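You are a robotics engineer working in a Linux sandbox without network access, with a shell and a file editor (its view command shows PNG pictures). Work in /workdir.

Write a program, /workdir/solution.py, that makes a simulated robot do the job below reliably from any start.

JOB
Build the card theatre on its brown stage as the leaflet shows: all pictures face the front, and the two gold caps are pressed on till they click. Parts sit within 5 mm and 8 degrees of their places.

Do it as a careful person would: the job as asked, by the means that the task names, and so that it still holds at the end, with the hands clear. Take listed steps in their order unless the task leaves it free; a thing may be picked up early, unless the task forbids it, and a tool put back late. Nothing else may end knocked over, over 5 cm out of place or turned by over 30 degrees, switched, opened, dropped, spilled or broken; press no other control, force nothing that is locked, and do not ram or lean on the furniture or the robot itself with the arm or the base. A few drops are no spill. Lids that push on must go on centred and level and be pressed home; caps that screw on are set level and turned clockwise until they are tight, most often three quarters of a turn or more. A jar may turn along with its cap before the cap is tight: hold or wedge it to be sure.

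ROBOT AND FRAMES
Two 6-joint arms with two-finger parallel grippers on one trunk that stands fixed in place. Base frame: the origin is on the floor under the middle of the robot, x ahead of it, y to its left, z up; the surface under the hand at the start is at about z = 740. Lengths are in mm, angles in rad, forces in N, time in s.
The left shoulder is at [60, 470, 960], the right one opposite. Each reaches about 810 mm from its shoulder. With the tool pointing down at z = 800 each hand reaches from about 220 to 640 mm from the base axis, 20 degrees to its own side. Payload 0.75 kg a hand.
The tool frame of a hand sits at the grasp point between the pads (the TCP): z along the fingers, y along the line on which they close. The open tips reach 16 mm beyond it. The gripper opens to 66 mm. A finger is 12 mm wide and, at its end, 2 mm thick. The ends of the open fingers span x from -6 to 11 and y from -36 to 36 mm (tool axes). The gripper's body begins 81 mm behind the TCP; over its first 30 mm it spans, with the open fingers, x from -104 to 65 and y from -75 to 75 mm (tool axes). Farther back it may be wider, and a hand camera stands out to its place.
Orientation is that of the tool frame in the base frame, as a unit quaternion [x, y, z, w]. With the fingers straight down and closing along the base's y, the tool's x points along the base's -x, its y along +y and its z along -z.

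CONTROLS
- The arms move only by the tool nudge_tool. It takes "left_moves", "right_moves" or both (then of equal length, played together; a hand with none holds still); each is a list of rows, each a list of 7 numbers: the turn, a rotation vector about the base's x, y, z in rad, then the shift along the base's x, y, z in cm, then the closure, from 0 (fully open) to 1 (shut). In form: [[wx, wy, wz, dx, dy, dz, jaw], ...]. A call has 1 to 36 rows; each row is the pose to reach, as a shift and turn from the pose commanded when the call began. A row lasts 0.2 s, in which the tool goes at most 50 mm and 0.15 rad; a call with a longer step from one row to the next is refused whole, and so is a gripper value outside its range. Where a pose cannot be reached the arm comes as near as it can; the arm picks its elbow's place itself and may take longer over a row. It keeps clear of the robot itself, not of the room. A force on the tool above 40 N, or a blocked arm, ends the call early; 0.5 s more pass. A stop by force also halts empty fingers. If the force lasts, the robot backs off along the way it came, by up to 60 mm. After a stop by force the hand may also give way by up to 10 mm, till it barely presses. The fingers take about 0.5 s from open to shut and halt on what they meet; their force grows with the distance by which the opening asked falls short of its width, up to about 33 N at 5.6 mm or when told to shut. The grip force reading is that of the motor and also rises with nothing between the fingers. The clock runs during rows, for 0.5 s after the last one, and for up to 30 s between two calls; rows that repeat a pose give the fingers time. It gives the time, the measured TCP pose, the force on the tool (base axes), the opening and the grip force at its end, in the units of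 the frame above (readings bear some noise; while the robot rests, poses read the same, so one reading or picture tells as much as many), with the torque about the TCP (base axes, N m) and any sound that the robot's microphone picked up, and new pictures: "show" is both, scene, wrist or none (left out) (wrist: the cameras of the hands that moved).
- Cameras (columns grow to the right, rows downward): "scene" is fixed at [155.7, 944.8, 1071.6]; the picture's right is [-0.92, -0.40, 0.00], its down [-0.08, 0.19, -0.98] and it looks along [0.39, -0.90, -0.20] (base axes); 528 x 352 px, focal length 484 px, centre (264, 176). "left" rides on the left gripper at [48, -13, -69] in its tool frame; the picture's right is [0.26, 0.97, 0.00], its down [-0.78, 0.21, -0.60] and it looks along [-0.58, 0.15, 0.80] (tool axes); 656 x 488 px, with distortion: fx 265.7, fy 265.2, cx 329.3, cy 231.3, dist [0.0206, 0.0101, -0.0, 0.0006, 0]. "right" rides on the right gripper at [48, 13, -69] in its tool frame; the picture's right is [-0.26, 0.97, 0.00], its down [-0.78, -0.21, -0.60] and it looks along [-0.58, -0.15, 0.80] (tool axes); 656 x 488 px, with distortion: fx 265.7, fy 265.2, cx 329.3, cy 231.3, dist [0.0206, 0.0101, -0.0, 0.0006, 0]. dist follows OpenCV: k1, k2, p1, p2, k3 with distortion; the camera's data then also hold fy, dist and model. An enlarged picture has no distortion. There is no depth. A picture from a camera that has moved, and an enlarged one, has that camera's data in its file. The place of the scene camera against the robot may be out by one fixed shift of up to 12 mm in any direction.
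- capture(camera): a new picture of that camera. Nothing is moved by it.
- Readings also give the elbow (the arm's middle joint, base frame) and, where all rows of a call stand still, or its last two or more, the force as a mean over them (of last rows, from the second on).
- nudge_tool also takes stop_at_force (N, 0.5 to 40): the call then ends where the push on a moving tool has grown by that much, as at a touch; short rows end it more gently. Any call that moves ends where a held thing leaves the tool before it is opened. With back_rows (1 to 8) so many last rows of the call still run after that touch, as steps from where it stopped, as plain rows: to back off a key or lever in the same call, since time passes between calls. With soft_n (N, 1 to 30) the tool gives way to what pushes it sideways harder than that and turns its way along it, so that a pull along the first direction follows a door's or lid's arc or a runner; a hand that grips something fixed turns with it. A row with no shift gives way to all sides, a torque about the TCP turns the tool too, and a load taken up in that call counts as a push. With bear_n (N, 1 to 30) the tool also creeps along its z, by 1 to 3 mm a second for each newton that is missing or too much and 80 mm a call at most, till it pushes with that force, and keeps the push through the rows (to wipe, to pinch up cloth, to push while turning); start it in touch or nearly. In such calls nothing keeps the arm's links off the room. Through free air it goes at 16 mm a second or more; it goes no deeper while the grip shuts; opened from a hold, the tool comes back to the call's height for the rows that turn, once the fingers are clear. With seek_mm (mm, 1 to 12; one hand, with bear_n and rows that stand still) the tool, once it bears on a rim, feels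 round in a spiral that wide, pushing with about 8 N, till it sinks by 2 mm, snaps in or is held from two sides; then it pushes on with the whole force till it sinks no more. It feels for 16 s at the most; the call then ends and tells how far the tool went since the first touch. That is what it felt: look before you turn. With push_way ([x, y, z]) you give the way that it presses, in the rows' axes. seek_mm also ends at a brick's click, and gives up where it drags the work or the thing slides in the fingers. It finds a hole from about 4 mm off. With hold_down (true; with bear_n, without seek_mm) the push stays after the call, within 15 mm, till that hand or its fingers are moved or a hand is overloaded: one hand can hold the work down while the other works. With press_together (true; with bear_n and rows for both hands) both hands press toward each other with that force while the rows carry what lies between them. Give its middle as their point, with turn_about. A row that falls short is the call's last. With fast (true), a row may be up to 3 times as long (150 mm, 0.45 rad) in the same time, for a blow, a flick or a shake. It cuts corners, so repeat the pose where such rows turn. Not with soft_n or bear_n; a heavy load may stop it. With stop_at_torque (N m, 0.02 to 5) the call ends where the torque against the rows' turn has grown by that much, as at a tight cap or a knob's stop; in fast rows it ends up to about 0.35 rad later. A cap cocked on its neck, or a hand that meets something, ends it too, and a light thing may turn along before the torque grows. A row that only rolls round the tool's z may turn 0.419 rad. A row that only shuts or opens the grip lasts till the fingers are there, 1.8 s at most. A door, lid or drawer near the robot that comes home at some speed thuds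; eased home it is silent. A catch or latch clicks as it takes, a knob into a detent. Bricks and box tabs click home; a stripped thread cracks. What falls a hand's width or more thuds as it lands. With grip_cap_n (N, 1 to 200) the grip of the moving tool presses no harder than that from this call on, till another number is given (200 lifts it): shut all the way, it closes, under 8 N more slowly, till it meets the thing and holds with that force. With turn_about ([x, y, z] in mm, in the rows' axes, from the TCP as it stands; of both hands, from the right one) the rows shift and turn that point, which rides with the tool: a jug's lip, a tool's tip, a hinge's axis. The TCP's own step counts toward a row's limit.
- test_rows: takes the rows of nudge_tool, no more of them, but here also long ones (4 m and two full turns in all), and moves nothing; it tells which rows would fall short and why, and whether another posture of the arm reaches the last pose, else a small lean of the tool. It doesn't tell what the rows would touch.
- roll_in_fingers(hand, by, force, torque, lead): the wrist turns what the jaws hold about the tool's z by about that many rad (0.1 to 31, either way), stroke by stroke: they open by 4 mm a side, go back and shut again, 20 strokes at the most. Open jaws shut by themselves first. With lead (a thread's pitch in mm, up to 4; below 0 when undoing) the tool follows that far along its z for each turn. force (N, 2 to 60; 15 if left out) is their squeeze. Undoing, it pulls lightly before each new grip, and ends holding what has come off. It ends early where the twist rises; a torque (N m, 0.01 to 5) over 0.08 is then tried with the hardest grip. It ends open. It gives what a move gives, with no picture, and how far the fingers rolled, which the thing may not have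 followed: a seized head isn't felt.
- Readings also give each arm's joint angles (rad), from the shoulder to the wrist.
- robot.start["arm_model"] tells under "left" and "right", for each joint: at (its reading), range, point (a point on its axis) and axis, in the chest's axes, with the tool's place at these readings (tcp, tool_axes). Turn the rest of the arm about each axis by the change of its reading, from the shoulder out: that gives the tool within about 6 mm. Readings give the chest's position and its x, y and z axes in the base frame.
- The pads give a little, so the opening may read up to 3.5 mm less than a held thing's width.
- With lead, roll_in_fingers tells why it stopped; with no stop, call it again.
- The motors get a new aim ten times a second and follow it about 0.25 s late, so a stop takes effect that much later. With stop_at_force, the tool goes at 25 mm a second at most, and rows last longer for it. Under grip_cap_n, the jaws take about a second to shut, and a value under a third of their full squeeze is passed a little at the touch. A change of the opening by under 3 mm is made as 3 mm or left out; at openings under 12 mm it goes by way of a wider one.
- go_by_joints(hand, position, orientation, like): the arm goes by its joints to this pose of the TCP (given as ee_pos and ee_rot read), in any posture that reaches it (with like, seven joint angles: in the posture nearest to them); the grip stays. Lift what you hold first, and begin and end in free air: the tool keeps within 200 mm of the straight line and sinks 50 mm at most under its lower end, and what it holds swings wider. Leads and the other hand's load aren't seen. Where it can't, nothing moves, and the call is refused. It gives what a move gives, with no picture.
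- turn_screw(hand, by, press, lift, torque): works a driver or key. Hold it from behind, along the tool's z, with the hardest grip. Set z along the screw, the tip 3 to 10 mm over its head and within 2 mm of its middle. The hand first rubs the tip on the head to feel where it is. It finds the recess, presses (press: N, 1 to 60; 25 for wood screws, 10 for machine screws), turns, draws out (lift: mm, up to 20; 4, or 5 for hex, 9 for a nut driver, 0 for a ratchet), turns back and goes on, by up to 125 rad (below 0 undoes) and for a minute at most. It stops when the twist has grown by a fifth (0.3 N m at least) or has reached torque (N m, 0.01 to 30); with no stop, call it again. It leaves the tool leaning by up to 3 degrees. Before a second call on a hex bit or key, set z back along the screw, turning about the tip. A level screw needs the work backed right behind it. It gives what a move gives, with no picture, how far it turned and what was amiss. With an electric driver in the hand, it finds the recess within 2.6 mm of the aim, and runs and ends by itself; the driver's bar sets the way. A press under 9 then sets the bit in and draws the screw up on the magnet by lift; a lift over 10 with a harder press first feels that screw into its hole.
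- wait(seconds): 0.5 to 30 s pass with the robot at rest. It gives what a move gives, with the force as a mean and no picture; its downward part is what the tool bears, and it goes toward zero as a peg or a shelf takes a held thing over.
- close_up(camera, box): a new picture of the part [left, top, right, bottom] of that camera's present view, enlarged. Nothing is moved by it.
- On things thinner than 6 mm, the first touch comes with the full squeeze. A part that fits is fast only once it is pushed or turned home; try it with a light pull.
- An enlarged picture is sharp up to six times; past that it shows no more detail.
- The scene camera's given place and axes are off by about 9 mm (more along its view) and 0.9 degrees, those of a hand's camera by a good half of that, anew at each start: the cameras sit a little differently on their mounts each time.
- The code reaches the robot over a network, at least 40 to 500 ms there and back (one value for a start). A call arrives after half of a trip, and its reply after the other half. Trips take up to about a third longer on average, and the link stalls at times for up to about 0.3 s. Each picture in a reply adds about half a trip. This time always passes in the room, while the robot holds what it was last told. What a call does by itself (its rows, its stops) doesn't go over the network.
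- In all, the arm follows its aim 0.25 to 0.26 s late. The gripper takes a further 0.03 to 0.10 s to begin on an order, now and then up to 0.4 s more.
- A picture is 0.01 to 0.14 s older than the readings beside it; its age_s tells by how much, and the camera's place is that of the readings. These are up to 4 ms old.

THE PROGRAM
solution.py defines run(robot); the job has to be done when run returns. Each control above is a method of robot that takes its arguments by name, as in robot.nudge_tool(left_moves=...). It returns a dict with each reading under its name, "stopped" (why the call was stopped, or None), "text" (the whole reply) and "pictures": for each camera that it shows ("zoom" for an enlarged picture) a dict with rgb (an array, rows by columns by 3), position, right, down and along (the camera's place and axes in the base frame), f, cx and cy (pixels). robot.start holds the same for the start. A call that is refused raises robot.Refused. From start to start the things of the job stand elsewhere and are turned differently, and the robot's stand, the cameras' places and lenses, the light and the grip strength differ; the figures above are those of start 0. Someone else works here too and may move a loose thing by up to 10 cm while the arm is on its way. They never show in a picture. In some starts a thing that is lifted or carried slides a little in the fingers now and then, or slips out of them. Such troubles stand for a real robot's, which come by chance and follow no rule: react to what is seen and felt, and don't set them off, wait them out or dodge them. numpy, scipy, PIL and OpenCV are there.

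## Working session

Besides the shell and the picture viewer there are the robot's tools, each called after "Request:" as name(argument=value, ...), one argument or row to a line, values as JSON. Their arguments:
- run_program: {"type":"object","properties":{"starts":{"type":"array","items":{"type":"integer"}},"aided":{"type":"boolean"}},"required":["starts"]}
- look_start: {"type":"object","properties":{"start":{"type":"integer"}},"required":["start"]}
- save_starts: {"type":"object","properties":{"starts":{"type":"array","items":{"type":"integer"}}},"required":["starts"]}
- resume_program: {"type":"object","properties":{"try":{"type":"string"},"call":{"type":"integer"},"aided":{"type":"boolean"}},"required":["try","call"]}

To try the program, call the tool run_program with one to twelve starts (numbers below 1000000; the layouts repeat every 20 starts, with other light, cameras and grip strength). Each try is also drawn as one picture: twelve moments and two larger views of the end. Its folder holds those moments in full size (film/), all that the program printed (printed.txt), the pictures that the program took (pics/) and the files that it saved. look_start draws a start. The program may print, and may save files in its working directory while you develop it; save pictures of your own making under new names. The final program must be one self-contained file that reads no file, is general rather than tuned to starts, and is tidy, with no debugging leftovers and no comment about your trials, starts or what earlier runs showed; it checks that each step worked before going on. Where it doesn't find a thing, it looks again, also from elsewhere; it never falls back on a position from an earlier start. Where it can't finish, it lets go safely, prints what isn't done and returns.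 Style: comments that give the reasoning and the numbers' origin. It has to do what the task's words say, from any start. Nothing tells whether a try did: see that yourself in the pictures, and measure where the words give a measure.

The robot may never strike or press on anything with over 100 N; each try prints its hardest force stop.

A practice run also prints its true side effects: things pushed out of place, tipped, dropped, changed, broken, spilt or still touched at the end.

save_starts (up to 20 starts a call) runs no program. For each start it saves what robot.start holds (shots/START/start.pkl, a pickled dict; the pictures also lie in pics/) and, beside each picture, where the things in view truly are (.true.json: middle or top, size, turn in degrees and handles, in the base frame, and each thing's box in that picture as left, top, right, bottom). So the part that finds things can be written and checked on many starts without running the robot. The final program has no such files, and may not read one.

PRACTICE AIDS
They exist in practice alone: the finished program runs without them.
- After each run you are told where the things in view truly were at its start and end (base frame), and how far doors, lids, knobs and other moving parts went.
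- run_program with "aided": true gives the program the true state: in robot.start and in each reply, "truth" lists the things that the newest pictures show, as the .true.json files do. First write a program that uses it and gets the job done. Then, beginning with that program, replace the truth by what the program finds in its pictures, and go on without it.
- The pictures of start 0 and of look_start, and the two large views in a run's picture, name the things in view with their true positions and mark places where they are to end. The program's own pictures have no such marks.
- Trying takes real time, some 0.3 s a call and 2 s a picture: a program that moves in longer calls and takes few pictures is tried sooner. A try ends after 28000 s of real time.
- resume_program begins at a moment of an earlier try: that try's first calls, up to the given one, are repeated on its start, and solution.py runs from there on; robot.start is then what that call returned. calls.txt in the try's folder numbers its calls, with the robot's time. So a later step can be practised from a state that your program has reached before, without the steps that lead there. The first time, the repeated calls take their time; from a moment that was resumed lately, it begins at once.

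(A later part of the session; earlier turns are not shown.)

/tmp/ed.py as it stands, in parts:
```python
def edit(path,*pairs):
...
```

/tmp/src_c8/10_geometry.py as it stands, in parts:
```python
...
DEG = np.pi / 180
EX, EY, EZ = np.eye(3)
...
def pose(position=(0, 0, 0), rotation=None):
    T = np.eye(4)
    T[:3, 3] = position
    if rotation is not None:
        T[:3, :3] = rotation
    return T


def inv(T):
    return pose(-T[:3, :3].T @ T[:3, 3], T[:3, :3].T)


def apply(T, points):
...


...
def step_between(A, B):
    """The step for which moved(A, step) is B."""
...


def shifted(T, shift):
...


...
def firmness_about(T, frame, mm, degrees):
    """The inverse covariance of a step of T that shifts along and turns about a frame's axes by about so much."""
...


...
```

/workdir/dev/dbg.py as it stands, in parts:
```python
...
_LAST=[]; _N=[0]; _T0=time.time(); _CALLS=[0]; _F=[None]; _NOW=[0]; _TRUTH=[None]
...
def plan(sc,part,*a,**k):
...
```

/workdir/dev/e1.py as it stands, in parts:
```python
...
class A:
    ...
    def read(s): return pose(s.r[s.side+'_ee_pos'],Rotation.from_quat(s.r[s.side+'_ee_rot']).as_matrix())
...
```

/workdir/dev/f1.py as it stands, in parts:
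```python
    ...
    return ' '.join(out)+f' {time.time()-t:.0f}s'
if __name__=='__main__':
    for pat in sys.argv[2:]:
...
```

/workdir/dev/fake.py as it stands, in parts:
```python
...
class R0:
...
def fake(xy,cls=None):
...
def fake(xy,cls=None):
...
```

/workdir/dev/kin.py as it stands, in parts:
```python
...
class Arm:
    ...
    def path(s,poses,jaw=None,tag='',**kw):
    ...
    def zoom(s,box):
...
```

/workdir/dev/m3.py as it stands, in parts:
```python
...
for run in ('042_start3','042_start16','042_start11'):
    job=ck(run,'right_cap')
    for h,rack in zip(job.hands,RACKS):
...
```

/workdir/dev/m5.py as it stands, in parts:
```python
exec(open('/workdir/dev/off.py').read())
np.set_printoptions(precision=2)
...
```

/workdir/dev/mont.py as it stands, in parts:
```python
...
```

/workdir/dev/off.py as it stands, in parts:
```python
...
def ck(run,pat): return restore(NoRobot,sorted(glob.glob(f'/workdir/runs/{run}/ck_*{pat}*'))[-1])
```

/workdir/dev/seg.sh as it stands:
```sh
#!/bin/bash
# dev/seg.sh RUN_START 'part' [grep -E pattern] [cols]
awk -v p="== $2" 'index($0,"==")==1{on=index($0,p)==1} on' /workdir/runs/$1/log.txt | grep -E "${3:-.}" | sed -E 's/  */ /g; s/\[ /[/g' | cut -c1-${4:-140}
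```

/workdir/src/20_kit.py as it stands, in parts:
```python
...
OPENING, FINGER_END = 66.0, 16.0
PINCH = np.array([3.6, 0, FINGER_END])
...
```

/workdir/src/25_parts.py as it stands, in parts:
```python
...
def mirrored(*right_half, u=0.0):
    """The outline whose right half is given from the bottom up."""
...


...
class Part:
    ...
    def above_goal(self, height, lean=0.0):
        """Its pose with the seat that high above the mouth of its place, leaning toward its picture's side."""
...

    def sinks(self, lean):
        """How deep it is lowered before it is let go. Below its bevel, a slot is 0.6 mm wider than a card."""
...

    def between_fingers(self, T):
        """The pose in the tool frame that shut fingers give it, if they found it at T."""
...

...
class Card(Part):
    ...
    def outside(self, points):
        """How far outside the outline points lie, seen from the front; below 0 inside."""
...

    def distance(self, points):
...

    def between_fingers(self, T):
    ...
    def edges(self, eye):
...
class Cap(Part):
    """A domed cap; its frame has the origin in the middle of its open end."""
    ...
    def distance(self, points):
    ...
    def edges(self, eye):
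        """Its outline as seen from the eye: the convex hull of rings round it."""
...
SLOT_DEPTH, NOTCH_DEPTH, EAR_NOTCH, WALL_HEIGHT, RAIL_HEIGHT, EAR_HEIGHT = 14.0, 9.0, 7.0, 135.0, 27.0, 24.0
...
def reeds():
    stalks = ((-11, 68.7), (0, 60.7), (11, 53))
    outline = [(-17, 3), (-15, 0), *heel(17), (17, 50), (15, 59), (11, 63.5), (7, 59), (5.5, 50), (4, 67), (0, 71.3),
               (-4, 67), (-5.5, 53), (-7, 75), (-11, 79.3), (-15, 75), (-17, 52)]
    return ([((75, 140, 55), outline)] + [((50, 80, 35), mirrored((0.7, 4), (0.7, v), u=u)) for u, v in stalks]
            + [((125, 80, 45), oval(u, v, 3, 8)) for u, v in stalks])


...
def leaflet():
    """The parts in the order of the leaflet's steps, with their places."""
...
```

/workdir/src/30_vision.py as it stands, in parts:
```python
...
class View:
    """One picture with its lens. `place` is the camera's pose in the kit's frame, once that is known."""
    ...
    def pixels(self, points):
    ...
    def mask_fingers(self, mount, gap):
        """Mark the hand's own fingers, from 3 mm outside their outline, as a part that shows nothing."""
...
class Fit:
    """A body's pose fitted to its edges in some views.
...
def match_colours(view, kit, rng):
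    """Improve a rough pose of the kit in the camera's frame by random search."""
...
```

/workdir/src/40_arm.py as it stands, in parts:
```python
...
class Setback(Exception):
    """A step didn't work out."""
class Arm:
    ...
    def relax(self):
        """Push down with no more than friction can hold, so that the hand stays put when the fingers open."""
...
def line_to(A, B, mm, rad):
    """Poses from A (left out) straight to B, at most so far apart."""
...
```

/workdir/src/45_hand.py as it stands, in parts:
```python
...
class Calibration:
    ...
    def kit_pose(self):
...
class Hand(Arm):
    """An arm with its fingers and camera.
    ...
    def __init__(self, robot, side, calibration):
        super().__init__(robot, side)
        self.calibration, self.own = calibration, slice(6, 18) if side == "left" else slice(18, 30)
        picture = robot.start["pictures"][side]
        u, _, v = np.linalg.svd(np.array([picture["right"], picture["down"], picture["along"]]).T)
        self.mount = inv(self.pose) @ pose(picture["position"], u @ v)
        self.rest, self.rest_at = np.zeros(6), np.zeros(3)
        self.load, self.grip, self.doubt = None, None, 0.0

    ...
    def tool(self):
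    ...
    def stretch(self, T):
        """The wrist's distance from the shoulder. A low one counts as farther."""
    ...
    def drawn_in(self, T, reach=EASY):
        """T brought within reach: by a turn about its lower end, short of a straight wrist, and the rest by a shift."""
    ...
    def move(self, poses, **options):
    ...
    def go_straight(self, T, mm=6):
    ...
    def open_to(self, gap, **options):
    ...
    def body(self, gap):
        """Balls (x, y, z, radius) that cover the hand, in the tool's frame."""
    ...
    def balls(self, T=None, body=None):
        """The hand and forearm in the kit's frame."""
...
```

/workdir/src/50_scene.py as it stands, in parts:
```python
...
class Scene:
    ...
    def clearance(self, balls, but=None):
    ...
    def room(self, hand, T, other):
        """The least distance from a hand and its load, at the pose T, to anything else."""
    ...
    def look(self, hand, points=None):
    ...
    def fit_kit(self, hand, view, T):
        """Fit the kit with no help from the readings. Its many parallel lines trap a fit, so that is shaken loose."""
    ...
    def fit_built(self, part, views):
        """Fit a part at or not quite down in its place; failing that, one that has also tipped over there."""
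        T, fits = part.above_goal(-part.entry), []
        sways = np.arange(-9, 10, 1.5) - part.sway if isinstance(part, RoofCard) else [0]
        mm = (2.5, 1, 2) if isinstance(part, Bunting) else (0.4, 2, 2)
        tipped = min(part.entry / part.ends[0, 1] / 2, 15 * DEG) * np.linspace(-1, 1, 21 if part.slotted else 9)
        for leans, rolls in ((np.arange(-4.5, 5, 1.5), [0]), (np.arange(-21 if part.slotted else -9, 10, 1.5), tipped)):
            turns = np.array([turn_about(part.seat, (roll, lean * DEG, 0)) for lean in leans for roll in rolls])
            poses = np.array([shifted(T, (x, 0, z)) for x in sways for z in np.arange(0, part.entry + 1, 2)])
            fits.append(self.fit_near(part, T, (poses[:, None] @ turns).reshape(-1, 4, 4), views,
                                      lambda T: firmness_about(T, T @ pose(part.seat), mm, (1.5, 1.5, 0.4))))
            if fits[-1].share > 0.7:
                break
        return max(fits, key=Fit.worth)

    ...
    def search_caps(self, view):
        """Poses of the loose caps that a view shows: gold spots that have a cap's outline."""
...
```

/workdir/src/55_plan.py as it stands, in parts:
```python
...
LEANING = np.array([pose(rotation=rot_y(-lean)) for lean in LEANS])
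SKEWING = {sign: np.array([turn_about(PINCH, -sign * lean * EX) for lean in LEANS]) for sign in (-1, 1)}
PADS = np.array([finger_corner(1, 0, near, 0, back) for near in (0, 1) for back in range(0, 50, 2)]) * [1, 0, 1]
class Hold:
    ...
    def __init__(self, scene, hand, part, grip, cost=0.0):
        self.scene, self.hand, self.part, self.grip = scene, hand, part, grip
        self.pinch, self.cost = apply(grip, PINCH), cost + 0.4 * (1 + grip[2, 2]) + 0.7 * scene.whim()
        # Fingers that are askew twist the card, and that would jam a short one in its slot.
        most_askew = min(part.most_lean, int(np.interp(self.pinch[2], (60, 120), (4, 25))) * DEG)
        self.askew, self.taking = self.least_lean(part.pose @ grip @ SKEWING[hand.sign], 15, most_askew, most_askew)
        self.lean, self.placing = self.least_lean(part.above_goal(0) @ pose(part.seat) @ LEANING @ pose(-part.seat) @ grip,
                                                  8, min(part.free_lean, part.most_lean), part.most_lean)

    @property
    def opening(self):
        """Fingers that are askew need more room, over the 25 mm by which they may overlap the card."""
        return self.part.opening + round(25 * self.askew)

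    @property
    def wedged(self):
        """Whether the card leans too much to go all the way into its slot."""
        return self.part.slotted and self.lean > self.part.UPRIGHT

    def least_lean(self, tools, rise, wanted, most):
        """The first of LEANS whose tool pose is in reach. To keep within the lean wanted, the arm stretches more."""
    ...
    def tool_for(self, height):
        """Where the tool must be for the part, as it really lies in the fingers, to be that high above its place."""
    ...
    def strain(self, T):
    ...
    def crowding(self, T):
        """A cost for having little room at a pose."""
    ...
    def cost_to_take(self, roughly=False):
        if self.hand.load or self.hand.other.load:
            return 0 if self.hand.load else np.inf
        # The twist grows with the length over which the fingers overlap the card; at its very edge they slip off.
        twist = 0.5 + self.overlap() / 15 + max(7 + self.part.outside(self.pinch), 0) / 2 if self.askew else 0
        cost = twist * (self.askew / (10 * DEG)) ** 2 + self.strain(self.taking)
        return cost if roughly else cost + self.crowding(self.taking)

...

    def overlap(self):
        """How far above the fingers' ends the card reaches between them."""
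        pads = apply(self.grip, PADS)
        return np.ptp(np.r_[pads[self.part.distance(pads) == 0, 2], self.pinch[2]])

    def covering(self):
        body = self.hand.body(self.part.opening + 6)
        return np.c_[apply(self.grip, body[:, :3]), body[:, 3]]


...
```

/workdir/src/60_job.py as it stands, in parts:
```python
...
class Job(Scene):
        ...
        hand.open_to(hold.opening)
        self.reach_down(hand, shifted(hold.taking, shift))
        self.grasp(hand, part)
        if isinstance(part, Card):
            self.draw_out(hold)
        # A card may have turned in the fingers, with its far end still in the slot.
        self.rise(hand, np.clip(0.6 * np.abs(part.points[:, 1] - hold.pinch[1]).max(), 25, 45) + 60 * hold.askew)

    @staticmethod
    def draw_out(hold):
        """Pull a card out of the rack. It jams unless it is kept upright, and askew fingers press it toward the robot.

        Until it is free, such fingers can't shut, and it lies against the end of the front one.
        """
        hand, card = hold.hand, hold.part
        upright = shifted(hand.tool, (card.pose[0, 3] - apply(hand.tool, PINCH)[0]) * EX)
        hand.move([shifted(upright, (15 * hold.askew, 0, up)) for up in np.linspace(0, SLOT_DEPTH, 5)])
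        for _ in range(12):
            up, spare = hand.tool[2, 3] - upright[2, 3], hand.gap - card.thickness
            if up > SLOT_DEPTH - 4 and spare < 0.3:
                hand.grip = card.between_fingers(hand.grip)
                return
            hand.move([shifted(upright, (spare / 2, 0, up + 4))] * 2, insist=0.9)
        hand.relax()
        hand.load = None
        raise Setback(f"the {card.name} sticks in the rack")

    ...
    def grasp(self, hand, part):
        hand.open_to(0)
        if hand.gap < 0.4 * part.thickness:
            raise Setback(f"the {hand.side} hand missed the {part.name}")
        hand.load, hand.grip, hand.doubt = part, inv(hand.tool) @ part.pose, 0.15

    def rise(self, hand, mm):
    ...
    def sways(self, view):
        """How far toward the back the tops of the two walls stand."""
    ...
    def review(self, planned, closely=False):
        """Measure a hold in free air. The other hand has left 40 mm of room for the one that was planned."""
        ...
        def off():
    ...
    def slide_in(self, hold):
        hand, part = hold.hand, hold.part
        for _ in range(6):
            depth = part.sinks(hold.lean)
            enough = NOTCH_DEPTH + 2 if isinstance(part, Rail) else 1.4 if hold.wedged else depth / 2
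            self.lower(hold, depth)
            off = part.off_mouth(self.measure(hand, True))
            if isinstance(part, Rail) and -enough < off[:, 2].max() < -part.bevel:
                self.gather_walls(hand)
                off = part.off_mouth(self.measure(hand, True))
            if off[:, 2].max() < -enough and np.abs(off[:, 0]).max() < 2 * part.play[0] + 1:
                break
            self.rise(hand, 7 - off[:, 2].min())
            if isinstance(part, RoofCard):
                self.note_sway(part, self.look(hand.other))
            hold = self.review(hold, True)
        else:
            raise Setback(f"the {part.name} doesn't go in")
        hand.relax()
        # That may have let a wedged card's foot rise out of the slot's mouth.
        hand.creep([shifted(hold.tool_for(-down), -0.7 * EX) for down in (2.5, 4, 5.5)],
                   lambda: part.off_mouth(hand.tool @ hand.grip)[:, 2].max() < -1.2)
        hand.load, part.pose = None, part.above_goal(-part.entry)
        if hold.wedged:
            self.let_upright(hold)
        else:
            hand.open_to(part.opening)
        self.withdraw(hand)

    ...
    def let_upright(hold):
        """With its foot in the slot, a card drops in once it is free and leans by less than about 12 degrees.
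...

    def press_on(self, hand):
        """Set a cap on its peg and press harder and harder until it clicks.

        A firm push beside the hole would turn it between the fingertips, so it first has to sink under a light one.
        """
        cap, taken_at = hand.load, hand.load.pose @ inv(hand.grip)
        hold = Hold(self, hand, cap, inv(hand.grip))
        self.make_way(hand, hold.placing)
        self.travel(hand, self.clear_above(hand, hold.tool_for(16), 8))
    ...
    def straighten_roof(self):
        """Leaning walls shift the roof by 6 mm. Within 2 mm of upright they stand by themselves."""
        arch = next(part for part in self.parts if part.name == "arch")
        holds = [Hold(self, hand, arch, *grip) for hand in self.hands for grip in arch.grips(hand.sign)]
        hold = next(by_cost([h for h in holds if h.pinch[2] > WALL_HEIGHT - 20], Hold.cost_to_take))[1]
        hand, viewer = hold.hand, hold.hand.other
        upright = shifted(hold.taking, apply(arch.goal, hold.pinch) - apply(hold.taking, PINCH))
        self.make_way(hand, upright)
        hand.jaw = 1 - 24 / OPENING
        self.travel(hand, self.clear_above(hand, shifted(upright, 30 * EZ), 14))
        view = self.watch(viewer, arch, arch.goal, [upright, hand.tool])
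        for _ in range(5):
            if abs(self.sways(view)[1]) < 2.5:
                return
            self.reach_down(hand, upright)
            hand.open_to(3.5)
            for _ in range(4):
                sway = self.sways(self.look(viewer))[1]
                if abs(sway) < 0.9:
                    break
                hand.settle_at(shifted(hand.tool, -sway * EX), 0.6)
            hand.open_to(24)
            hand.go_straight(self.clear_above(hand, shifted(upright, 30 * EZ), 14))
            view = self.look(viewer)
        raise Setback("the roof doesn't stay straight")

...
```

```bash
cd /workdir && cp -r src /tmp/src_053 && cat dev/ed.py && python3 - <<'E'
exec(open('/workdir/dev/ed.py').read())
edit('src/25_parts.py',("mirrored((0.7, 4), (0.7, v), u=u)","mirrored((0.7, 14), (0.7, v), u=u)"))
s=open('src/55_plan.py').read()
a=s.index("        # Fingers that are askew twist the card"); b=s.index("    @property\n    def opening")
s=s[:a]+'''        most = min(part.most_lean, part.UPRIGHT)
        self.askew, self.taking = 0.0, self.least_lean(part.pose @ LEANING @ grip, 15, most, most)[1]
        # Fingers that are askew twist the card, and that would jam a short one in its slot.
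        if self.pinch[2] > 100 and hand.stretch(self.taking) > Hand.STRETCH - 2:
            self.askew, self.taking = self.least_lean(part.pose @ grip @ SKEWING[hand.sign], 15, 25 * DEG, 25 * DEG)
        leaning = part.above_goal(0) @ pose(part.seat) @ LEANING @ pose(-part.seat) @ grip
        self.lean, self.placing = self.least_lean(leaning, 8, min(part.free_lean, part.most_lean), part.most_lean)

'''+s[b:]
a=s.index("        # The twist grows with the length"); b=s.index("        return cost if roughly else cost + self.crowding(self.taking)")
s=s[:a]+'''        cost = self.strain(self.taking)
        if self.askew:
            # At the card's very edge such fingers slip off.
            cost += 20 * self.jamming() + (self.askew / (15 * DEG)) ** 2 + max(7 + self.part.outside(self.pinch), 0)
'''+s[b:]
a=s.index("    def overlap(self):"); b=s.index("    def covering(self):")
s=s[:a]+'''    def jamming(self):
        """How hard askew fingers press a card against its slot, as a share of their squeeze.

        Their lever is the length over which they overlap the card. The slot has to bear the push that keeps the card
        upright, and what that push leaves of the twist about the vertical.
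        """
        (_, y, z), (_, sine, cosine) = self.pinch, -self.grip[:3, 2]
        lever = np.ptp(np.r_[PADS[self.part.distance(apply(self.grip, PADS)) == 0, 2], PINCH[2]])
        return lever * max(cosine / z, abs(sine - cosine * y / z) / self.part.foot)

'''+s[b:]
open('src/55_plan.py','w').write(s)

s=open('src/60_job.py').read()
a=s.index("        hand, card = hold.hand, hold.part\n        upright"); b=s.index("        hand.relax()\n        hand.load = None\n        raise Setback(f\"the {card.name} sticks")
s=s[:a]+'''        hand, card, start = hold.hand, hold.part, hold.hand.tool

        def back():
            upright = card.pose[0, 3] + max(hand.gap - card.thickness, 0) / 2
            return upright - apply(hand.tool, PINCH)[0] if hold.askew else 0

        hand.move([shifted(start, (back() + 8 * hold.askew, 0, up)) for up in np.linspace(0, SLOT_DEPTH, 5)])
        for _ in range(12):
            if hand.tool[2, 3] > start[2, 3] + SLOT_DEPTH - 4 and hand.gap < card.thickness + 0.3:
                hand.grip = card.between_fingers(hand.grip)
                return
            hand.move([shifted(hand.tool, (back(), 0, 4))] * 2, insist=0.9)
'''+s[b:]
s=s.replace('''        if hand.gap < 0.4 * part.thickness:
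            raise Setback(f"the {hand.side} hand missed''','''        brink = isinstance(part, Card) and part.outside(apply(inv(part.pose) @ hand.tool, PINCH)) > -2
        if hand.gap < 0.4 * part.thickness or brink:
            raise Setback(f"the {hand.side} hand missed''')
s=s.replace('''        for _ in range(6):
            depth = part.sinks(hold.lean)''','''        # Close above its slot, a card's foot may merge with a stripe of its own colour, so the height is varied.
        for height in (7, 14, 7, 20, 10, 7):
            depth = part.sinks(hold.lean)''')
s=s.replace('''            self.rise(hand, 7 - off[:, 2].min())''','''            self.rise(hand, height - off[:, 2].min())''')
s=s.replace('''            hold = self.review(hold, True)
        else:''','''            hold = self.review(hold, True)
            hand.go_straight(hold.tool_for(6), 5)
        else:''')
a=s.index("    @staticmethod\n    def let_upright"); b=s.index("    def press_on(")
s=s[:a]+'''    def let_upright(self, hold):
        """Once it is free, a wedged card stands up and drops in, unless it leans more than the slot's bevel (25 degrees).

        Such a card is first pushed up by the front finger.
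        """
        hand, card, start = hold.hand, hold.part, hold.hand.tool
        least = 5 + 0.12 * hold.pinch[2] + 10 * hold.lean
        if hold.lean < 24.5 * DEG:
            self.open_wide(hold, least)
            if hold.lean < 18 * DEG:
                return
            fit = self.fit_built(card, [self.look(hand.other, apply(start @ hand.grip, card.points))])
            if fit.share < 0.6 or step_between(fit.pose, card.goal)[4] < 20 * DEG:
                return
        x, _, z = apply(inv(card.above_goal(0)) @ start, PINCH - np.sign(start[0, 1]) * least / 2 * EY)
        to_go = -card.thickness / 2 - z * np.tan(14 * DEG) - x
        hand.open_to(least)
        hand.move(line_to(start, hand.drawn_in(shifted(start, to_go * EX), hand.STRETCH), 4, 0.04))
        self.open_wide(hold, least + 8)

    def open_wide(self, hold, least):
        """Get the rear finger out of the way of a card that stands up, as far as the front one has room."""
        hand, card = hold.hand, hold.part
        wanted = 7 + 10 * hold.lean - 2.2 * apply(inv(card.goal) @ hand.tool, PINCH)[0]
        gap = round(least)
        while gap < min(wanted, OPENING) and self.clearance(hand.balls(body=hand.body(gap + 1)), card) > 1:
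            gap += 1
        hand.open_to(gap)

'''+s[b:]
s=s.replace('''        for _ in range(5):
            if abs(self.sways(view)[1]) < 2.5:''','''        for allowed in (1.5, 1.8, 2.1, 2.5, 3):
            if abs(self.sways(view)[1]) < allowed:''')
open('src/60_job.py','w').write(s)
edit('src/50_scene.py',("np.arange(-21 if part.slotted else -9, 10, 1.5)","np.arange(-36 if part.slotted else -9, 10, 1.5)"))
E
grep -n "OPENING\b" src/10_geometry.py src/30_vision.py | head -3; dev/build.sh; cat dev/p2.py | head -30
```

```text
def edit(path,*pairs):
    s=open(path).read()
    for a,b in pairs:
        if isinstance(a,tuple):
            i=s.index(a[0]); j=s.index(a[1],i) if a[1] else len(s); s=s[:i]+b+s[j:]
        else:
            assert s.count(a)==1,(s.count(a),a); s=s.replace(a,b)
    open(path,'w').write(s)
2118 solution.py
exec(open('/workdir/dev/fake.py').read())
ALL=[(550,85),(450,-115),(600,-65),(600,35),(500,-115),(500,-15),(450,-65),(400,-65),(500,85),(550,-65),(550,35),(550,-15),(450,35),(400,-115)]
for xy in eval(sys.argv[1]):
    sc=fake(xy,Job); out=[]
    for p in sc.parts:
        if isinstance(p,RoofCard): p.sway=-5
        try:
            hs=plan(sc,p); h=hs[0]; s=p.name[:3]+':'+'>'.join(f"{h.hand.side[0]}" for h in hs)+(f'a{h.askew/DEG:.0f}' if h.askew else '')+(f'L{hs[-1].lean/DEG:.0f}' if hs[-1].lean else '')
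            if isinstance(p,Card):
                h.hand.jaw=0; T=sc.outlook(h); eye=apply(T,h.hand.mount[:3,3]); v=apply(inv(p.pose),eye)-p.middle
                ang=np.degrees(np.arcsin(-unit(v)[0])); vis=1-sc.hidden(h.hand,eye,apply(p.pose,p.points[p.points[:,2]>14]),p).mean()
                if ang<22 or vis<.7 or np.linalg.norm(v)>230: s+=f'[{ang:.0f}deg {np.linalg.norm(v):.0f}mm {vis:.1f}]'
            out.append(s)
        except Setback as e: out.append(p.name+': NONE '+str(e))
        p.pose=p.goal; p.built=True
    print(xy,' '.join(out),flush=True)
```

```bash
cd /workdir && cat > dev/p3.py <<'E'
exec(open('/workdir/dev/fake.py').read())
ALL=[(550,85),(450,-115),(600,-65),(600,35),(500,-115),(500,-15),(450,-65),(400,-65),(500,85),(550,-65),(550,35),(550,-15),(450,35),(400,-115)]
def desc(h): return f"{h.hand.side[0]}t{np.degrees(np.arccos(-h.grip[2,2])):.0f}({h.pinch[1]:.0f},{h.pinch[2]:.0f})"
for xy in eval(sys.argv[1]):
    sc=fake(xy,Job); out=[]
    for i,p in enumerate(sc.parts):
        if isinstance(p,RoofCard): p.sway=-5
        if len(sys.argv)<3 or i in eval(sys.argv[2]):
          try:
            hs=plan(sc,p); h=hs[0]; s=p.name[:3]+':'+'>'.join(map(desc,hs))+(f'a{h.askew/DEG:.0f}j{h.jamming():.2f}' if h.askew else '')+(f'L{hs[-1].lean/DEG:.0f}' if hs[-1].lean else '')
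            st=h.hand.stretch(h.taking)
            out.append(s+(f's{st:.0f}' if st>594 else ''))
          except Setback as e: out.append(p.name+': NONE')
        p.pose=p.goal; p.built=True
    print(xy,' '.join(out),flush=True)
E
(python3 dev/p3.py '[(600,-65),(550,85),(550,-65)]' 'range(2,17)' & python3 dev/p3.py '[(600,35),(550,35),(500,85)]' 'range(2,17)'; wait)
```

```text
(600, -65) blu:lt24(6,20)>rt56(-37,22) tea:rt24(-30,26)L19 boa:rt40(1,55)L21 fro:rt40(-1,38)L2 duc:lt40(2,33)>rt56(-8,50)L6 lef:lt32(10,61)L23 rig:rt24(-4,48)L9 aut:rt48(-9,80)L12 blo:lt40(9,72)>rt48(-9,80)L25 bac:lt48(88,122)>rt56(-80,122)a17j0.05L14 arc:rt32(-64,125)a19j0.07 rig:rt40(1,21) lef:lt56(36,23) pur:lt32(49,29)>rt56(-52,25)L11s595 cre:rt40(-45,26)L3
(600, 35) blu:lt40(2,22)L6 tea:rt32(-9,27)>lt48(31,26)L22 boa:rt40(-2,58)>lt48(8,44)L32 fro:rt48(-3,42)L17 duc:lt48(-11,45)L7 lef:lt24(6,52)L13 rig:rt32(7,56)L21 aut:rt48(-7,82)L23 blo:lt48(1,85)L16 bac:lt56(90,121)a18j0.05L15 arc:rt56(-86,126)a16j0.05 rig:rt56(-3,23) lef:lt40(6,21) pur:lt40(32,30)L22 cre:rt32(-27,28)>lt56(20,25)L2
(550, 35) blu:lt32(1,22) tea:lt64(28,29)L7s595 boa:rt32(-11,43)>lt56(7,46)L14 fro:rt56(-2,39) duc:lt40(-0,35) lef:lt24(4,55)L2 rig:rt32(10,58)L10 aut:rt56(-5,83)L9 blo:lt56(-2,83)L3 bac:lt56(38,122)L9 arc:rt48(-22,119) rig:rt40(-6,21) lef:lt32(-10,21) pur:lt56(26,29) cre:rt56(-26,29)
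(550, 85) blu:lt16(-1,22) tea:lt56(22,27) boa:rt32(-11,43)>lt56(7,46)L6 fro:rt56(-2,39)L12 duc:lt32(-1,34) lef:lt24(-7,47) rig:rt32(10,58)L19 aut:rt56(-9,79)L18 blo:lt56(3,79) bac:lt40(18,117)L9 arc:rt56(-38,122) rig:rt56(-3,23) lef:lt24(-3,21) pur:lt56(15,29) cre:rt56(-36,29)L7
(500, 85) blu:lt8(-2,22) tea:lt40(11,27) boa:rt32(-7,42)>lt56(9,43) fro:rt56(-2,39) duc:lt8(3,32) lef:lt8(2,51) rig:lt40(0,54) aut:rt56(-2,85)L3 blo:lt32(3,69) bac:lt48(22,119) arc:rt48(-22,119) rig:rt56(0,21) lef:lt0(6,20) pur:lt40(14,26) cre:rt56(-15,29)
(550, -65) blu:lt48(0,23)L12 tea:rt32(-11,26)L6 boa:rt40(1,55)L8 fro:rt32(-3,37) duc:rt56(-8,50) lef:lt32(7,61)L12 rig:rt24(7,47) aut:rt56(2,83) blo:lt56(7,82)L15 bac:lt64(86,123)L13 arc:rt40(1,123) rig:rt24(3,21) lef:lt56(-0,21) pur:lt40(14,26)>rt56(-20,25) cre:rt40(-14,26)
```

```bash
cd /workdir && dev/seg.sh 053_start55 'left cap' '==|cap|SETB' 100 | head -12; python3 - <<'E'
from PIL import Image
import glob,os
calls=[l.split() for l in open('/workdir/runs/053_start55/calls.txt')]
pic=[int(c[0]) for c in calls if c[3] in('capture','close_up')]
fs=sorted([f for f in glob.glob('/workdir/runs/053_start55/pics/*.png') if not os.path.basename(f).startswith('000')],key=lambda f:int(os.path.basename(f).split('_')[0]))
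print(len(pic),len(fs))
W=Image.new('RGB',(1500,372))
for i,c in enumerate((99,100,118)): W.paste(Image.open(fs[pic.index(c)]).rotate(180).resize((500,372)),(500*i,0))
W.save('/tmp/a.png')
E
```

```text
== left cap l t8 (0,5) a0 L0 c95 t127 real180
SETBACK the left cap is no longer where it was c100 take < fetch < build < persist < run < run < <mo
 cap #22 22 0.61 [-126. 84. 0.] [0.3 -0.1 -0. ]
 cap #23 28 0.72 [-128. 86. 0.] [2.9 -1.2 -0. ]
== left cap l t12 (0,5) a0 L0 c114 t151 real209
SETBACK the left cap is no longer where it was c118 take < fetch < build < persist < run < run < <mo
 cap #24 27 0.71 [-126. 84. 0.] [0.4 -0.2 -0. ]
== left cap l t0 (0,5) a0 L0 c129 t168 real236
 cap #25 44 0.58 [-125.6 83.8 -0. ] [0.5 0.3 -0. ]
 cap #26 22 0.79 [-60.5 34.2 23.9] [-0. 0.2 0. ]
 cap #27 75 0.99 [-59.7 35.1 10. ] [0.6 -0.9 -0.2]
224 224
```

View /tmp/a.png

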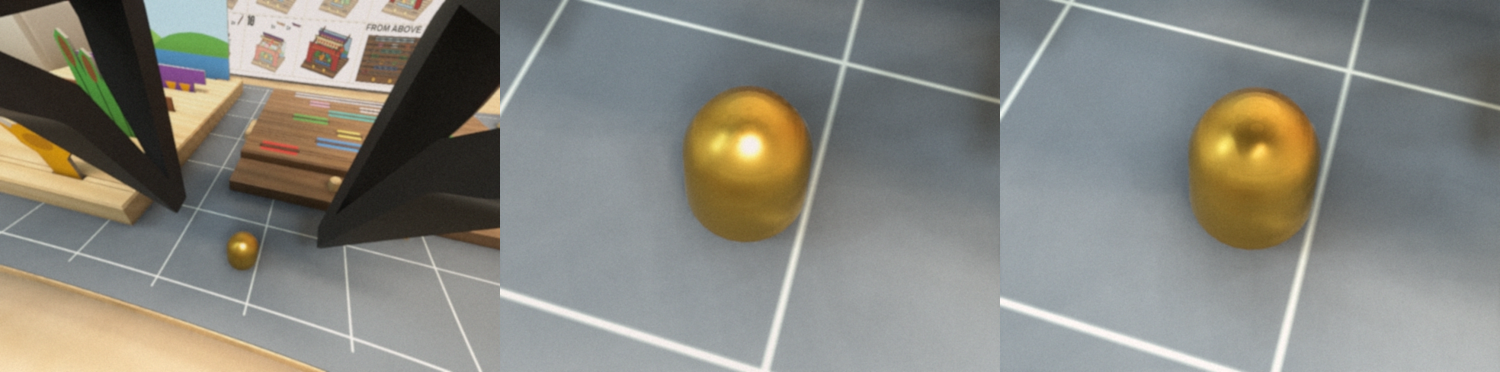

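```bash
cd /workdir && sed -n 1,150p src/30_vision.py; cat dev/off.py; grep -h "   cap #" runs/053_*/log.txt | awk '$3>35{print $4}' | sort -n | tr '\n' ' '
```

```text
# ----------------------------------------------------------------------------------------------
# Pictures: fitting known shapes to edges
# ----------------------------------------------------------------------------------------------

class View:
    """One picture with its lens. `place` is the camera's pose in the kit's frame, once that is known."""

    def __init__(self, picture):
        self.rgb = picture["rgb"].astype(np.float32)
        self.f = np.array([picture["f"], picture.get("fy", picture["f"])])
        self.centre = np.array([picture["cx"], picture["cy"]]) - 0.5
        self.dist = np.array(picture.get("dist", np.zeros(5)), float)
        self.size = np.array(self.rgb.shape[1::-1])
        self.place = np.eye(4)
        self.blind = np.zeros(self.rgb.shape[:2], np.uint8)

    def project(self, points):
        """Pixels of points given in the camera's frame."""
        z = np.maximum(points[..., 2], 1e-3)
        x, y = np.clip(points[..., 0] / z, -9, 9), np.clip(points[..., 1] / z, -9, 9)
        k1, k2, p1, p2, k3 = self.dist
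        r2 = np.minimum(x * x + y * y, 3)
        g = 1 + r2 * (k1 + r2 * (k2 + r2 * k3))
        bent = np.stack([x * g + 2 * p1 * x * y + p2 * (r2 + 2 * x * x),
                         y * g + p1 * (r2 + 2 * y * y) + 2 * p2 * x * y], -1)
        return bent * self.f + self.centre

    def pixels(self, points):
        return self.project(apply(inv(self.place), points))

    def shows(self, pixels, margin=4):
        inside = ((pixels > margin) & (pixels < self.size - 1 - margin)).all(-1)
        at = np.clip(pixels, 0, self.size - 1).astype(int)
        return inside & (self.blind[at[..., 1], at[..., 0]] == 0)

    def sample(self, pixels, image=None):
        pixels = pixels.astype(np.float32)
        return cv2.remap(self.rgb if image is None else image, pixels[..., 0], pixels[..., 1], cv2.INTER_LINEAR,
                         borderMode=cv2.BORDER_REPLICATE)

    def mask_fingers(self, mount, gap):
        """Mark the hand's own fingers, from 3 mm outside their outline, as a part that shows nothing."""
        for s in (-1, 1):
            corners = [finger_corner(s, gap, n, o, b) for n in (0, 1) for o in (0, 1) for b in range(0, 77, 4)]
            corners = np.array(corners + [(32, s * (gap / 2 + y), -48) for y in (6, 24)])
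            corners[:, 1] = s * np.minimum(s * corners[:, 1], gap / 2 + 25)
            hull = cv2.convexHull(np.clip(self.project(apply(inv(mount), corners)), -5000, 5000).astype(np.int32))
            cv2.fillConvexPoly(self.blind, hull, 1)
        self.blind = cv2.dilate(self.blind, np.ones((2 * int(self.f[0] / 65) + 1,) * 2, np.uint8))


def behind_blocks(eye, points, blocks=BLOCKS):
    """Which points of the kit's frame the kit's own blocks hide from the eye."""
    hidden = np.zeros(len(points), bool)
    way = eye - points
    way[np.abs(way) < 1e-9] = 1e-9
    for x0, x1, y0, y1, top in blocks:
        a, b = (np.array([x0, y0, -1]) - points) / way, (np.array([x1, y1, top - 0.3]) - points) / way
        hidden |= np.maximum(np.minimum(a, b).max(1), 0) < np.maximum(a, b).min(1)
    return hidden


class Search:
    """The edges of one body in one view: for each point, how edge-like the picture is across it."""
    PITCH = 0.5

    def __init__(self, view, edges, to_camera, reach):
        self.view = view
        eye = inv(to_camera)[:3, 3]
        sight = unit(eye - edges.point)
        cam = apply(to_camera, edges.point)
        at = view.project(cam)
        keep = (cam[:, 2] > 20) & view.shows(at)
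        keep &= ((sight * edges.face).sum(1) >= 0.04 * np.abs(edges.face).max(1))
        keep &= ((sight * edges.hidden).sum(1) <= 0)
        edges, cam, at = edges.pick(keep), cam[keep], at[keep]
        R = to_camera[:3, :3]
        along = view.project(cam + 0.1 * edges.along @ R.T) - at
        inward = view.project(cam + 0.1 * edges.inward @ R.T) - at
        normal = unit(along)[:, ::-1] * [1, -1]
        scale = (normal * inward).sum(1) / 0.1
        normal *= -np.sign(scale)[:, None]
        # Points that crowd within 3 px tell the same; lines much under a pixel wide flicker.
        key = np.c_[at // 3, np.round(normal * 1.4)].astype(int)
        keep = np.zeros(len(at), bool)
        keep[np.unique(key, axis=0, return_index=True)[1]] = True
        keep &= (edges.width == 0) | (edges.width * np.abs(scale) > 0.55)
        self.edges, self.at, self.normal, scale = edges.pick(keep), at[keep], normal[keep], np.abs(scale[keep])
        self.count = len(self.at)
        self.offsets, self.strength = np.zeros((self.count, 3)), np.zeros((self.count, 3))
        if self.count:
            self._find_peaks(reach, self.edges.width * scale)

    def _find_peaks(self, reach, widths):
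        e, pad = self.edges, 14
        steps = np.arange(-int(reach / self.PITCH) - pad, int(reach / self.PITCH) + pad + 1) * self.PITCH
        line = self.at[:, None] + steps[None, :, None] * self.normal[:, None]
        tangent = (self.normal[:, ::-1] * [1, -1])[:, None]
        colours = sum(self.view.sample(line + k * tangent) for k in (-1, 0, 1)) / 3
        slope = ndimage.gaussian_filter1d(colours, 1.6, axis=1, order=1) * 5
        size = np.linalg.norm(slope, axis=2)
        contrast = unit(np.nan_to_num(e.outer - e.inner))[:, None]
        score = size * np.clip(2.5 * (slope * contrast).sum(2) / (size + 1e-6) - 0.75, 0, 1)
        # Against an unknown background only the hue on the inner side can be tested.
        free = np.isnan(e.outer[:, 0])
        off_hue = np.linalg.norm(unit(colours + 25) - unit(e.inner + 25)[:, None], axis=2)
        inside, outside = np.roll(off_hue, 4, 1), np.roll(off_hue, -4, 1)
        score[free] = size[free]
        trust = np.where(free[:, None], np.exp(-(inside / 0.25) ** 2) * np.clip(1 + 15 * (outside - inside), 0.1, 1), 1)
        bright = ndimage.gaussian_filter1d(-(colours * contrast).sum(2), 1.6, axis=1)
        for lo, hi, k in ((0, 2, 4), (2, 4, 7), (4, 99, 12)):
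            some = (widths > lo) & (widths <= hi)
            b = ndimage.gaussian_filter1d(bright[some], k / 5, axis=1)
            left, right = b - np.roll(b, k, 1), b - np.roll(b, -k, 1)
            score[some] = left + right
            trust[some] = np.clip(4 * np.minimum(left, right) / (np.abs(left + right) + 1e-6) - 0.6, 0, 1)
        peak = (score > np.roll(score, 1, 1)) & (score >= np.roll(score, -1, 1)) & self.view.shows(line, 1)
        peak[:, :pad] = peak[:, -pad:] = False
        merit = np.where(peak, score * trust, 0)
        best = np.argsort(-merit, axis=1)[:, :3].clip(1, len(steps) - 2)
        before, top, after = (np.take_along_axis(score, best + k, 1) for k in (-1, 0, 1))
        fine = np.clip(0.5 * (before - after) / np.minimum(before - 2 * top + after, -1e-6), -1, 1)
        self.offsets = steps[best] + self.PITCH * fine
        # Grain and wood pattern reach a contrast of about 10 grey levels.
        merit = np.maximum(np.take_along_axis(merit, best, 1) - 10, 0)
        self.strength = merit / (merit + 20) * np.sqrt(merit / (merit[:, :1] + 1e-6))

    def misfit(self, to_camera, spread):
        """For each point: the distance in px to its likeliest edge, and how far to trust that."""
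        now = ((self.view.project(apply(to_camera, self.edges.point)) - self.at) * self.normal).sum(1)
        gaps = self.offsets - now[:, None]
        weights = self.strength / (1 + (gaps / (2 * spread)) ** 2) ** 2
        best = weights.argmax(1)[:, None]
        return np.take_along_axis(gaps, best, 1)[:, 0], np.take_along_axis(weights, best, 1)[:, 0]

    def slopes(self, camera, body):
        """How each point's offset changes with a step of the body, as moved() takes it."""
        points = apply(body, self.edges.point)
        cam = apply(inv(camera), points)
        at = self.view.project(cam)
        g = np.stack([((self.view.project(cam + 0.01 * camera[k, :3]) - at) * self.normal).sum(1) / 0.01
                      for k in range(3)], 1)
        return np.c_[g, np.cross(points - body[:3, 3], g)]


class Fit:
    """A body's pose fitted to its edges in some views.

    sights: (view, the camera's pose, edges); guess and firmness: the pose expected and the inverse of its
exec(open('/workdir/dev/lib.py').read())
exec(open('/workdir/dev/dbg.py').read())
log=print
def overlay(*a): return ''
class NoRobot: start=None
def ck(run,pat): return restore(NoRobot,sorted(glob.glob(f'/workdir/runs/{run}/ck_*{pat}*'))[-1])
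0.45 0.54 0.55 0.55 0.56 0.57 0.58 0.59 0.61 0.62 0.62 0.62 0.62 0.70 0.72 0.72 0.72 0.75 0.76 0.78 0.80 0.82 0.90 0.91 0.91 0.92 0.93 0.93 0.93 0.95 0.95 0.95 0.95 0.96 0.96 0.96 0.96 0.96 0.97 0.97 0.97 0.97 0.97 0.97 0.97 0.97 0.97 0.97 0.99 1.00 1.00 1.00 
```

```bash
cd /workdir && sed -n 150,190p src/30_vision.py; cat > dev/c5.py <<'E'
exec(open('/workdir/dev/lib.py').read())
import json,os
from PIL import Image
cap=leaflet()[0]; S=[]
for d in sorted(glob.glob('/workdir/runs/053_*')+glob.glob('/workdir/runs/048_*')):
    for f in sorted(glob.glob(d+'/pics/*zoom.png')):
        if int(os.path.basename(f).split('_')[0])>190: continue
        p=json.load(open(f[:-4]+'.json')); p['rgb']=np.array(Image.open(f).convert('RGB')); v=View(p)
        r,g,b=np.moveaxis(cv2.GaussianBlur(v.rgb,(0,0),2),-1,0); m=((g-b)/(g+20)>.22)&(r>g)
        lab,n=ndimage.label(ndimage.binary_fill_holes(m)); k=lab[lab.shape[0]//2,lab.shape[1]//2]
        if not k: continue
        ys,xs=np.nonzero(lab==k); w,h=np.ptp(xs),np.ptp(ys)
        if not(60<w<260 and .9<h/w<1.45 and len(xs)>.74*w*h): continue
        u,_,vt=np.linalg.svd(np.array([p['right'],p['down'],p['along']]).T); v.place=pose((0,0,0),u@vt)
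        ray=np.r_[(np.array([xs.mean(),ys.mean()])-v.centre)/v.f,1]
        S.append((f,v,pose(apply(v.place,ray*18*v.f[0]/w)-(0,0,8))))
def test(gold):
    Cap.GOLD=gold; out=[]
    for f,v,T in S:
        for _ in range(2):
            fit=Fit([(v,v.place,cap.edges(apply(inv(T),np.zeros(3))))],T,firmness_about(T,T,(4,4,4),(.2,.2,.01)),(6,3,2)); T=fit.pose
        out.append(fit.share)
    return out
if __name__=='__main__':
    for gold in ((190,140,40),(150,115,50),(120,95,50),(110,90,60)): print(gold,np.round(np.sort(test(gold)),2))
E
python3 dev/c5.py
```

```text
    sights: (view, the camera's pose, edges); guess and firmness: the pose expected and the inverse of its
    covariance; reaches: how far to search in each round, in px of a picture that isn't enlarged.
    """

    def __init__(self, sights, guess, firmness, reaches, start=None):
        self.pose = guess if start is None else start
        for reach in reaches:
            searches = [(Search(view, edges, inv(camera) @ self.pose, reach * max(1, view.f[0] / 400)), camera)
                        for view, camera, edges in sights]
            searches = [(s, camera) for s, camera in searches if s.count]
            for spread in np.geomspace(reach / 2, max(reach / 8, 0.35), 5):
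                self.firmness, pull = firmness.copy(), firmness @ step_between(self.pose, guess)
                for s, camera in searches:
                    px = spread * max(1, s.view.f[0] / 500)
                    gap, weight = s.misfit(inv(camera) @ self.pose, px)
                    # Neighbouring points share their errors, so four of them count as one.
                    J, weight = s.slopes(camera, self.pose), weight / (4 * px ** 2)
                    self.firmness += J.T @ (J * weight[:, None])
                    pull += J.T @ (weight * gap)
                self.pose = moved(self.pose, np.linalg.solve(self.firmness, pull))
        self.searches, self.expected, self.found = searches, 0, 0
        for s, camera in searches:
            px = max(1, s.view.f[0] / 500)
            gap, weight = s.misfit(inv(camera) @ self.pose, px)
            s.hit = (np.abs(gap) < 0.9 * px) & (weight > 0.1)
            self.expected += s.count
            self.found += int(s.hit.sum())
        self.share = self.found / max(self.expected, 1)

    def worth(self):
        return self.found * self.share ** 2


def colour_features(rgb):
    log = np.log(rgb + 20)
    return np.stack([log[..., 0] - log[..., 1], log[..., 1] - log[..., 2], 0.3 * log.mean(-1)], -1).astype(np.float32)


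def likeness(view, features, kits):
    """How well the kit's colours match the picture, for each of many poses of it in the camera's frame."""
    wanted, out = colour_features(KIT_COLOURS), []
(190, 140, 40) [0.46 0.5  0.5  0.5  0.53 0.54 0.54 0.54 0.57 0.58 0.58 0.61 0.61 0.61 0.62 0.66 0.66 0.67 0.71 0.71 0.71 0.72 0.72 0.73 0.74 0.75 0.76 0.78 0.78 0.8  0.8  0.81 0.84 0.84 0.84 0.87 0.87 0.87 0.91
 0.91 0.92 0.93 0.93]
(150, 115, 50) [0.55 0.61 0.63 0.65 0.68 0.7  0.7  0.79 0.8  0.8  0.82 0.84 0.86 0.88 0.88 0.89 0.91 0.91 0.92 0.93 0.93 0.95 0.95 0.95 0.95 0.96 0.96 0.96 0.96 0.96 0.97 0.97 0.97 0.97 0.97 0.97 0.97 0.99 0.99
 0.99 0.99 1.   1.  ]
(120, 95, 50) [0.55 0.61 0.62 0.63 0.66 0.71 0.72 0.84 0.84 0.84 0.85 0.87 0.88 0.88 0.91 0.92 0.93 0.93 0.93 0.95 0.95 0.96 0.96 0.96 0.96 0.96 0.96 0.97 0.97 0.97 0.97 0.97 0.97 0.99 0.99 0.99 0.99 0.99 0.99
 1.   1.   1.   1.  ]
(110, 90, 60) [0.55 0.57 0.6  0.61 0.68 0.78 0.78 0.84 0.84 0.87 0.87 0.87 0.88 0.88 0.89 0.91 0.92 0.93 0.93 0.95 0.95 0.96 0.96 0.96 0.96 0.96 0.97 0.97 0.97 0.97 0.97 0.97 0.97 0.97 0.97 0.99 0.99 0.99 1.
 1.   1.   1.   1.  ]
```

```bash
cd /workdir && sed -e 's/>.22)/>.47)/; s/\.74\*w\*h/.7*w*h/; s/^        if not k: continue/        if not k or ((g-b)\/(g+20)>.2).mean()<.4: continue/; s/((190,140,40),(150,115,50),(120,95,50),(110,90,60))/((190,140,40),(150,115,50),(120,95,50))/' dev/c5.py > /tmp/c6.py && python3 /tmp/c6.py; cat > /tmp/c7.py <<'E'
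__name__='x'
exec(open('/workdir/dev/c5.py').read())
sh=np.array(test((150,115,50))); ims=[]
for i in np.argsort(sh)[[0,2,4,6,9]]:
    f,v,T=S[i]
    for _ in range(2):
        fit=Fit([(v,v.place,cap.edges(apply(inv(T),np.zeros(3))))],T,firmness_about(T,T,(4,4,4),(.2,.2,.01)),(6,3,2)); T=fit.pose
    s=fit.searches[0][0]; im=v.rgb[:,:,::-1].astype(np.uint8).copy()
    for p,h in zip(v.pixels(apply(T,s.edges.point)),s.hit): cv2.circle(im,tuple((p*16).astype(int)),20,(255,255,0) if h else (255,0,255),-1,cv2.LINE_AA,4)
    ims.append(im[94:394,178:478][::-1,::-1])
cv2.imwrite('/tmp/a.png',np.hstack(ims))
E
python3 /tmp/c7.py
```

```text
(190, 140, 40) [0.1  0.11 0.13 0.13 0.15 0.17 0.17 0.18 0.2  0.2  0.2  0.2  0.2  0.21 0.21 0.21 0.22 0.39 0.41 0.43 0.45 0.49 0.55 0.55 0.56 0.6  0.6  0.61 0.62 0.64 0.66 0.67 0.71 0.72 0.76 0.77 0.79 0.82 0.82
 0.84 0.86 0.92 0.95 0.95 0.95 0.95 0.95 0.95 0.95 0.95 0.96 0.96 0.97]
(150, 115, 50) [0.11 0.11 0.13 0.18 0.18 0.2  0.2  0.21 0.21 0.21 0.21 0.21 0.22 0.22 0.24 0.26 0.26 0.26 0.33 0.55 0.57 0.6  0.63 0.73 0.74 0.75 0.76 0.79 0.8  0.83 0.83 0.88 0.92 0.93 0.93 0.95 0.95 0.95 0.95
 0.96 0.96 0.96 0.96 0.96 0.96 0.96 0.96 0.96 0.97 0.97 0.97 0.99 1.  ]
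(120, 95, 50) [0.11 0.13 0.13 0.15 0.17 0.17 0.17 0.18 0.18 0.18 0.2  0.2  0.2  0.21 0.22 0.22 0.26 0.26 0.28 0.29 0.29 0.3  0.32 0.33 0.35 0.36 0.36 0.39 0.4  0.42 0.43 0.46 0.46 0.49 0.49 0.5  0.51 0.51 0.54
 0.55 0.58 0.58 0.62 0.68 0.7  0.7  0.7  0.71 0.74 0.8  0.8  0.82 0.86]
```

View /tmp/a.png

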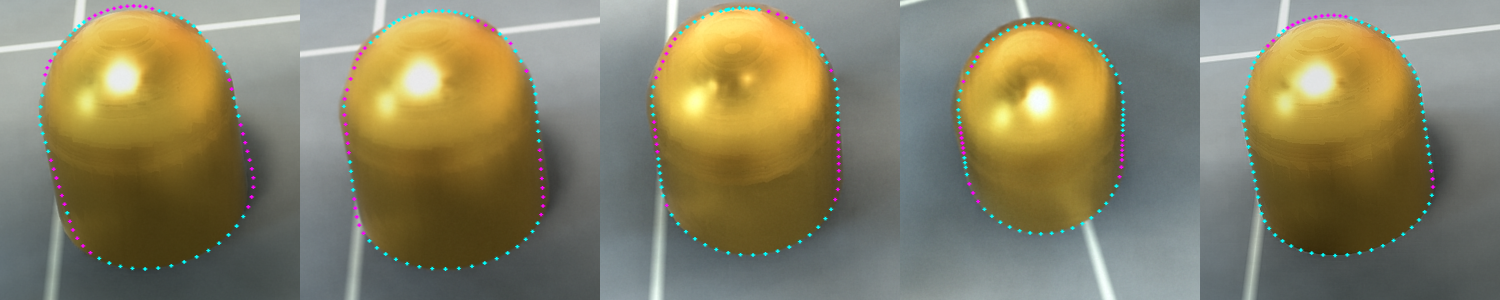

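```bash
cd /workdir && cat > dev/c8.py <<'E'
exec(open('/workdir/dev/off.py').read())
import json
from PIL import Image
log=lambda *a:None
res={}
for d in sorted(glob.glob('/workdir/runs/053_*')+glob.glob('/workdir/runs/048_*'))[int(sys.argv[1])::2]:
    run_=os.path.basename(d)
    try: job=ck(run_,'blue')
    except Exception: continue
    calls=[l.split() for l in open(d+'/calls.txt')]; pic=[int(c[0]) for c in calls if c[3] in('capture','close_up')]
    fs=sorted([f for f in glob.glob(d+'/pics/*.png') if not os.path.basename(f).startswith('000')],key=lambda f:int(os.path.basename(f).split('_')[0]))
    if len(fs)!=len(pic): continue
    for nm in ('right_cap','left_cap'):
        c0=int(os.path.basename(sorted(glob.glob(d+f'/ck_*{nm}*'))[0])[3:7]); f=fs[[c>c0 for c in pic].index(True)]
        p=json.load(open(f[:-4]+'.json')); p['rgb']=np.array(Image.open(f).convert('RGB')); v=View(p); h=job.hands['right' in os.path.basename(f)]
        u,_,vt=np.linalg.svd(np.array([p['right'],p['down'],p['along']]).T); v.mask_fingers(h.mount,66); v.hand=h
        h.other.balls=lambda *a:np.array([[0,0,-900,1.]])
        fit=job.fit_kit(h,v,match_colours(v,inv(pose(p['position'],u@vt))@job.calibration.kit_pose(),job.rng))
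        if fit.share<.6: continue
        v.place=inv(fit.pose); job.parts[1].built=False; job.parts[0].built=nm=='left_cap'
        for gold in ((190,140,40),(150,115,50)):
            Cap.GOLD=gold; del _LAST[:]; job.search_caps(v)
            for x in _LAST: res.setdefault((gold,'mat' if abs(x.pose[2,3])<1 and x.pose[0,3]<-80 and abs(x.pose[1,3])<150 else 'else'),[]).append(round(x.share,2))
for k in sorted(res): print(k,sorted(res[k])[::-1][:34 if k[1]=='mat' else 8])
E
(python3 dev/c8.py 0 & python3 dev/c8.py 1; wait)
```

```text
Traceback (most recent call last):
  File "/workdir/dev/c8.py", line 22, in <module>
    Cap.GOLD=gold; del _LAST[:]; job.search_caps(v)
                                 ~~~~~~~~~~~~~~~^^^
  File "/workdir/src/50_scene.py", line 428, in search_caps
    fit = self.fit_cap(pose(points[i, j] - Cap.middle), [view])
  File "<string>", line 12, in <lambda>
  File "<string>", line 55, in _
TypeError: 'list' object is not callable
Traceback (most recent call last):
  File "/workdir/dev/c8.py", line 22, in <module>
    Cap.GOLD=gold; del _LAST[:]; job.search_caps(v)
                                 ~~~~~~~~~~~~~~~^^^
  File "/workdir/src/50_scene.py", line 428, in search_caps
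    fit = self.fit_cap(pose(points[i, j] - Cap.middle), [view])
  File "<string>", line 12, in <lambda>
  File "<string>", line 55, in _
TypeError: 'list' object is not callable
```

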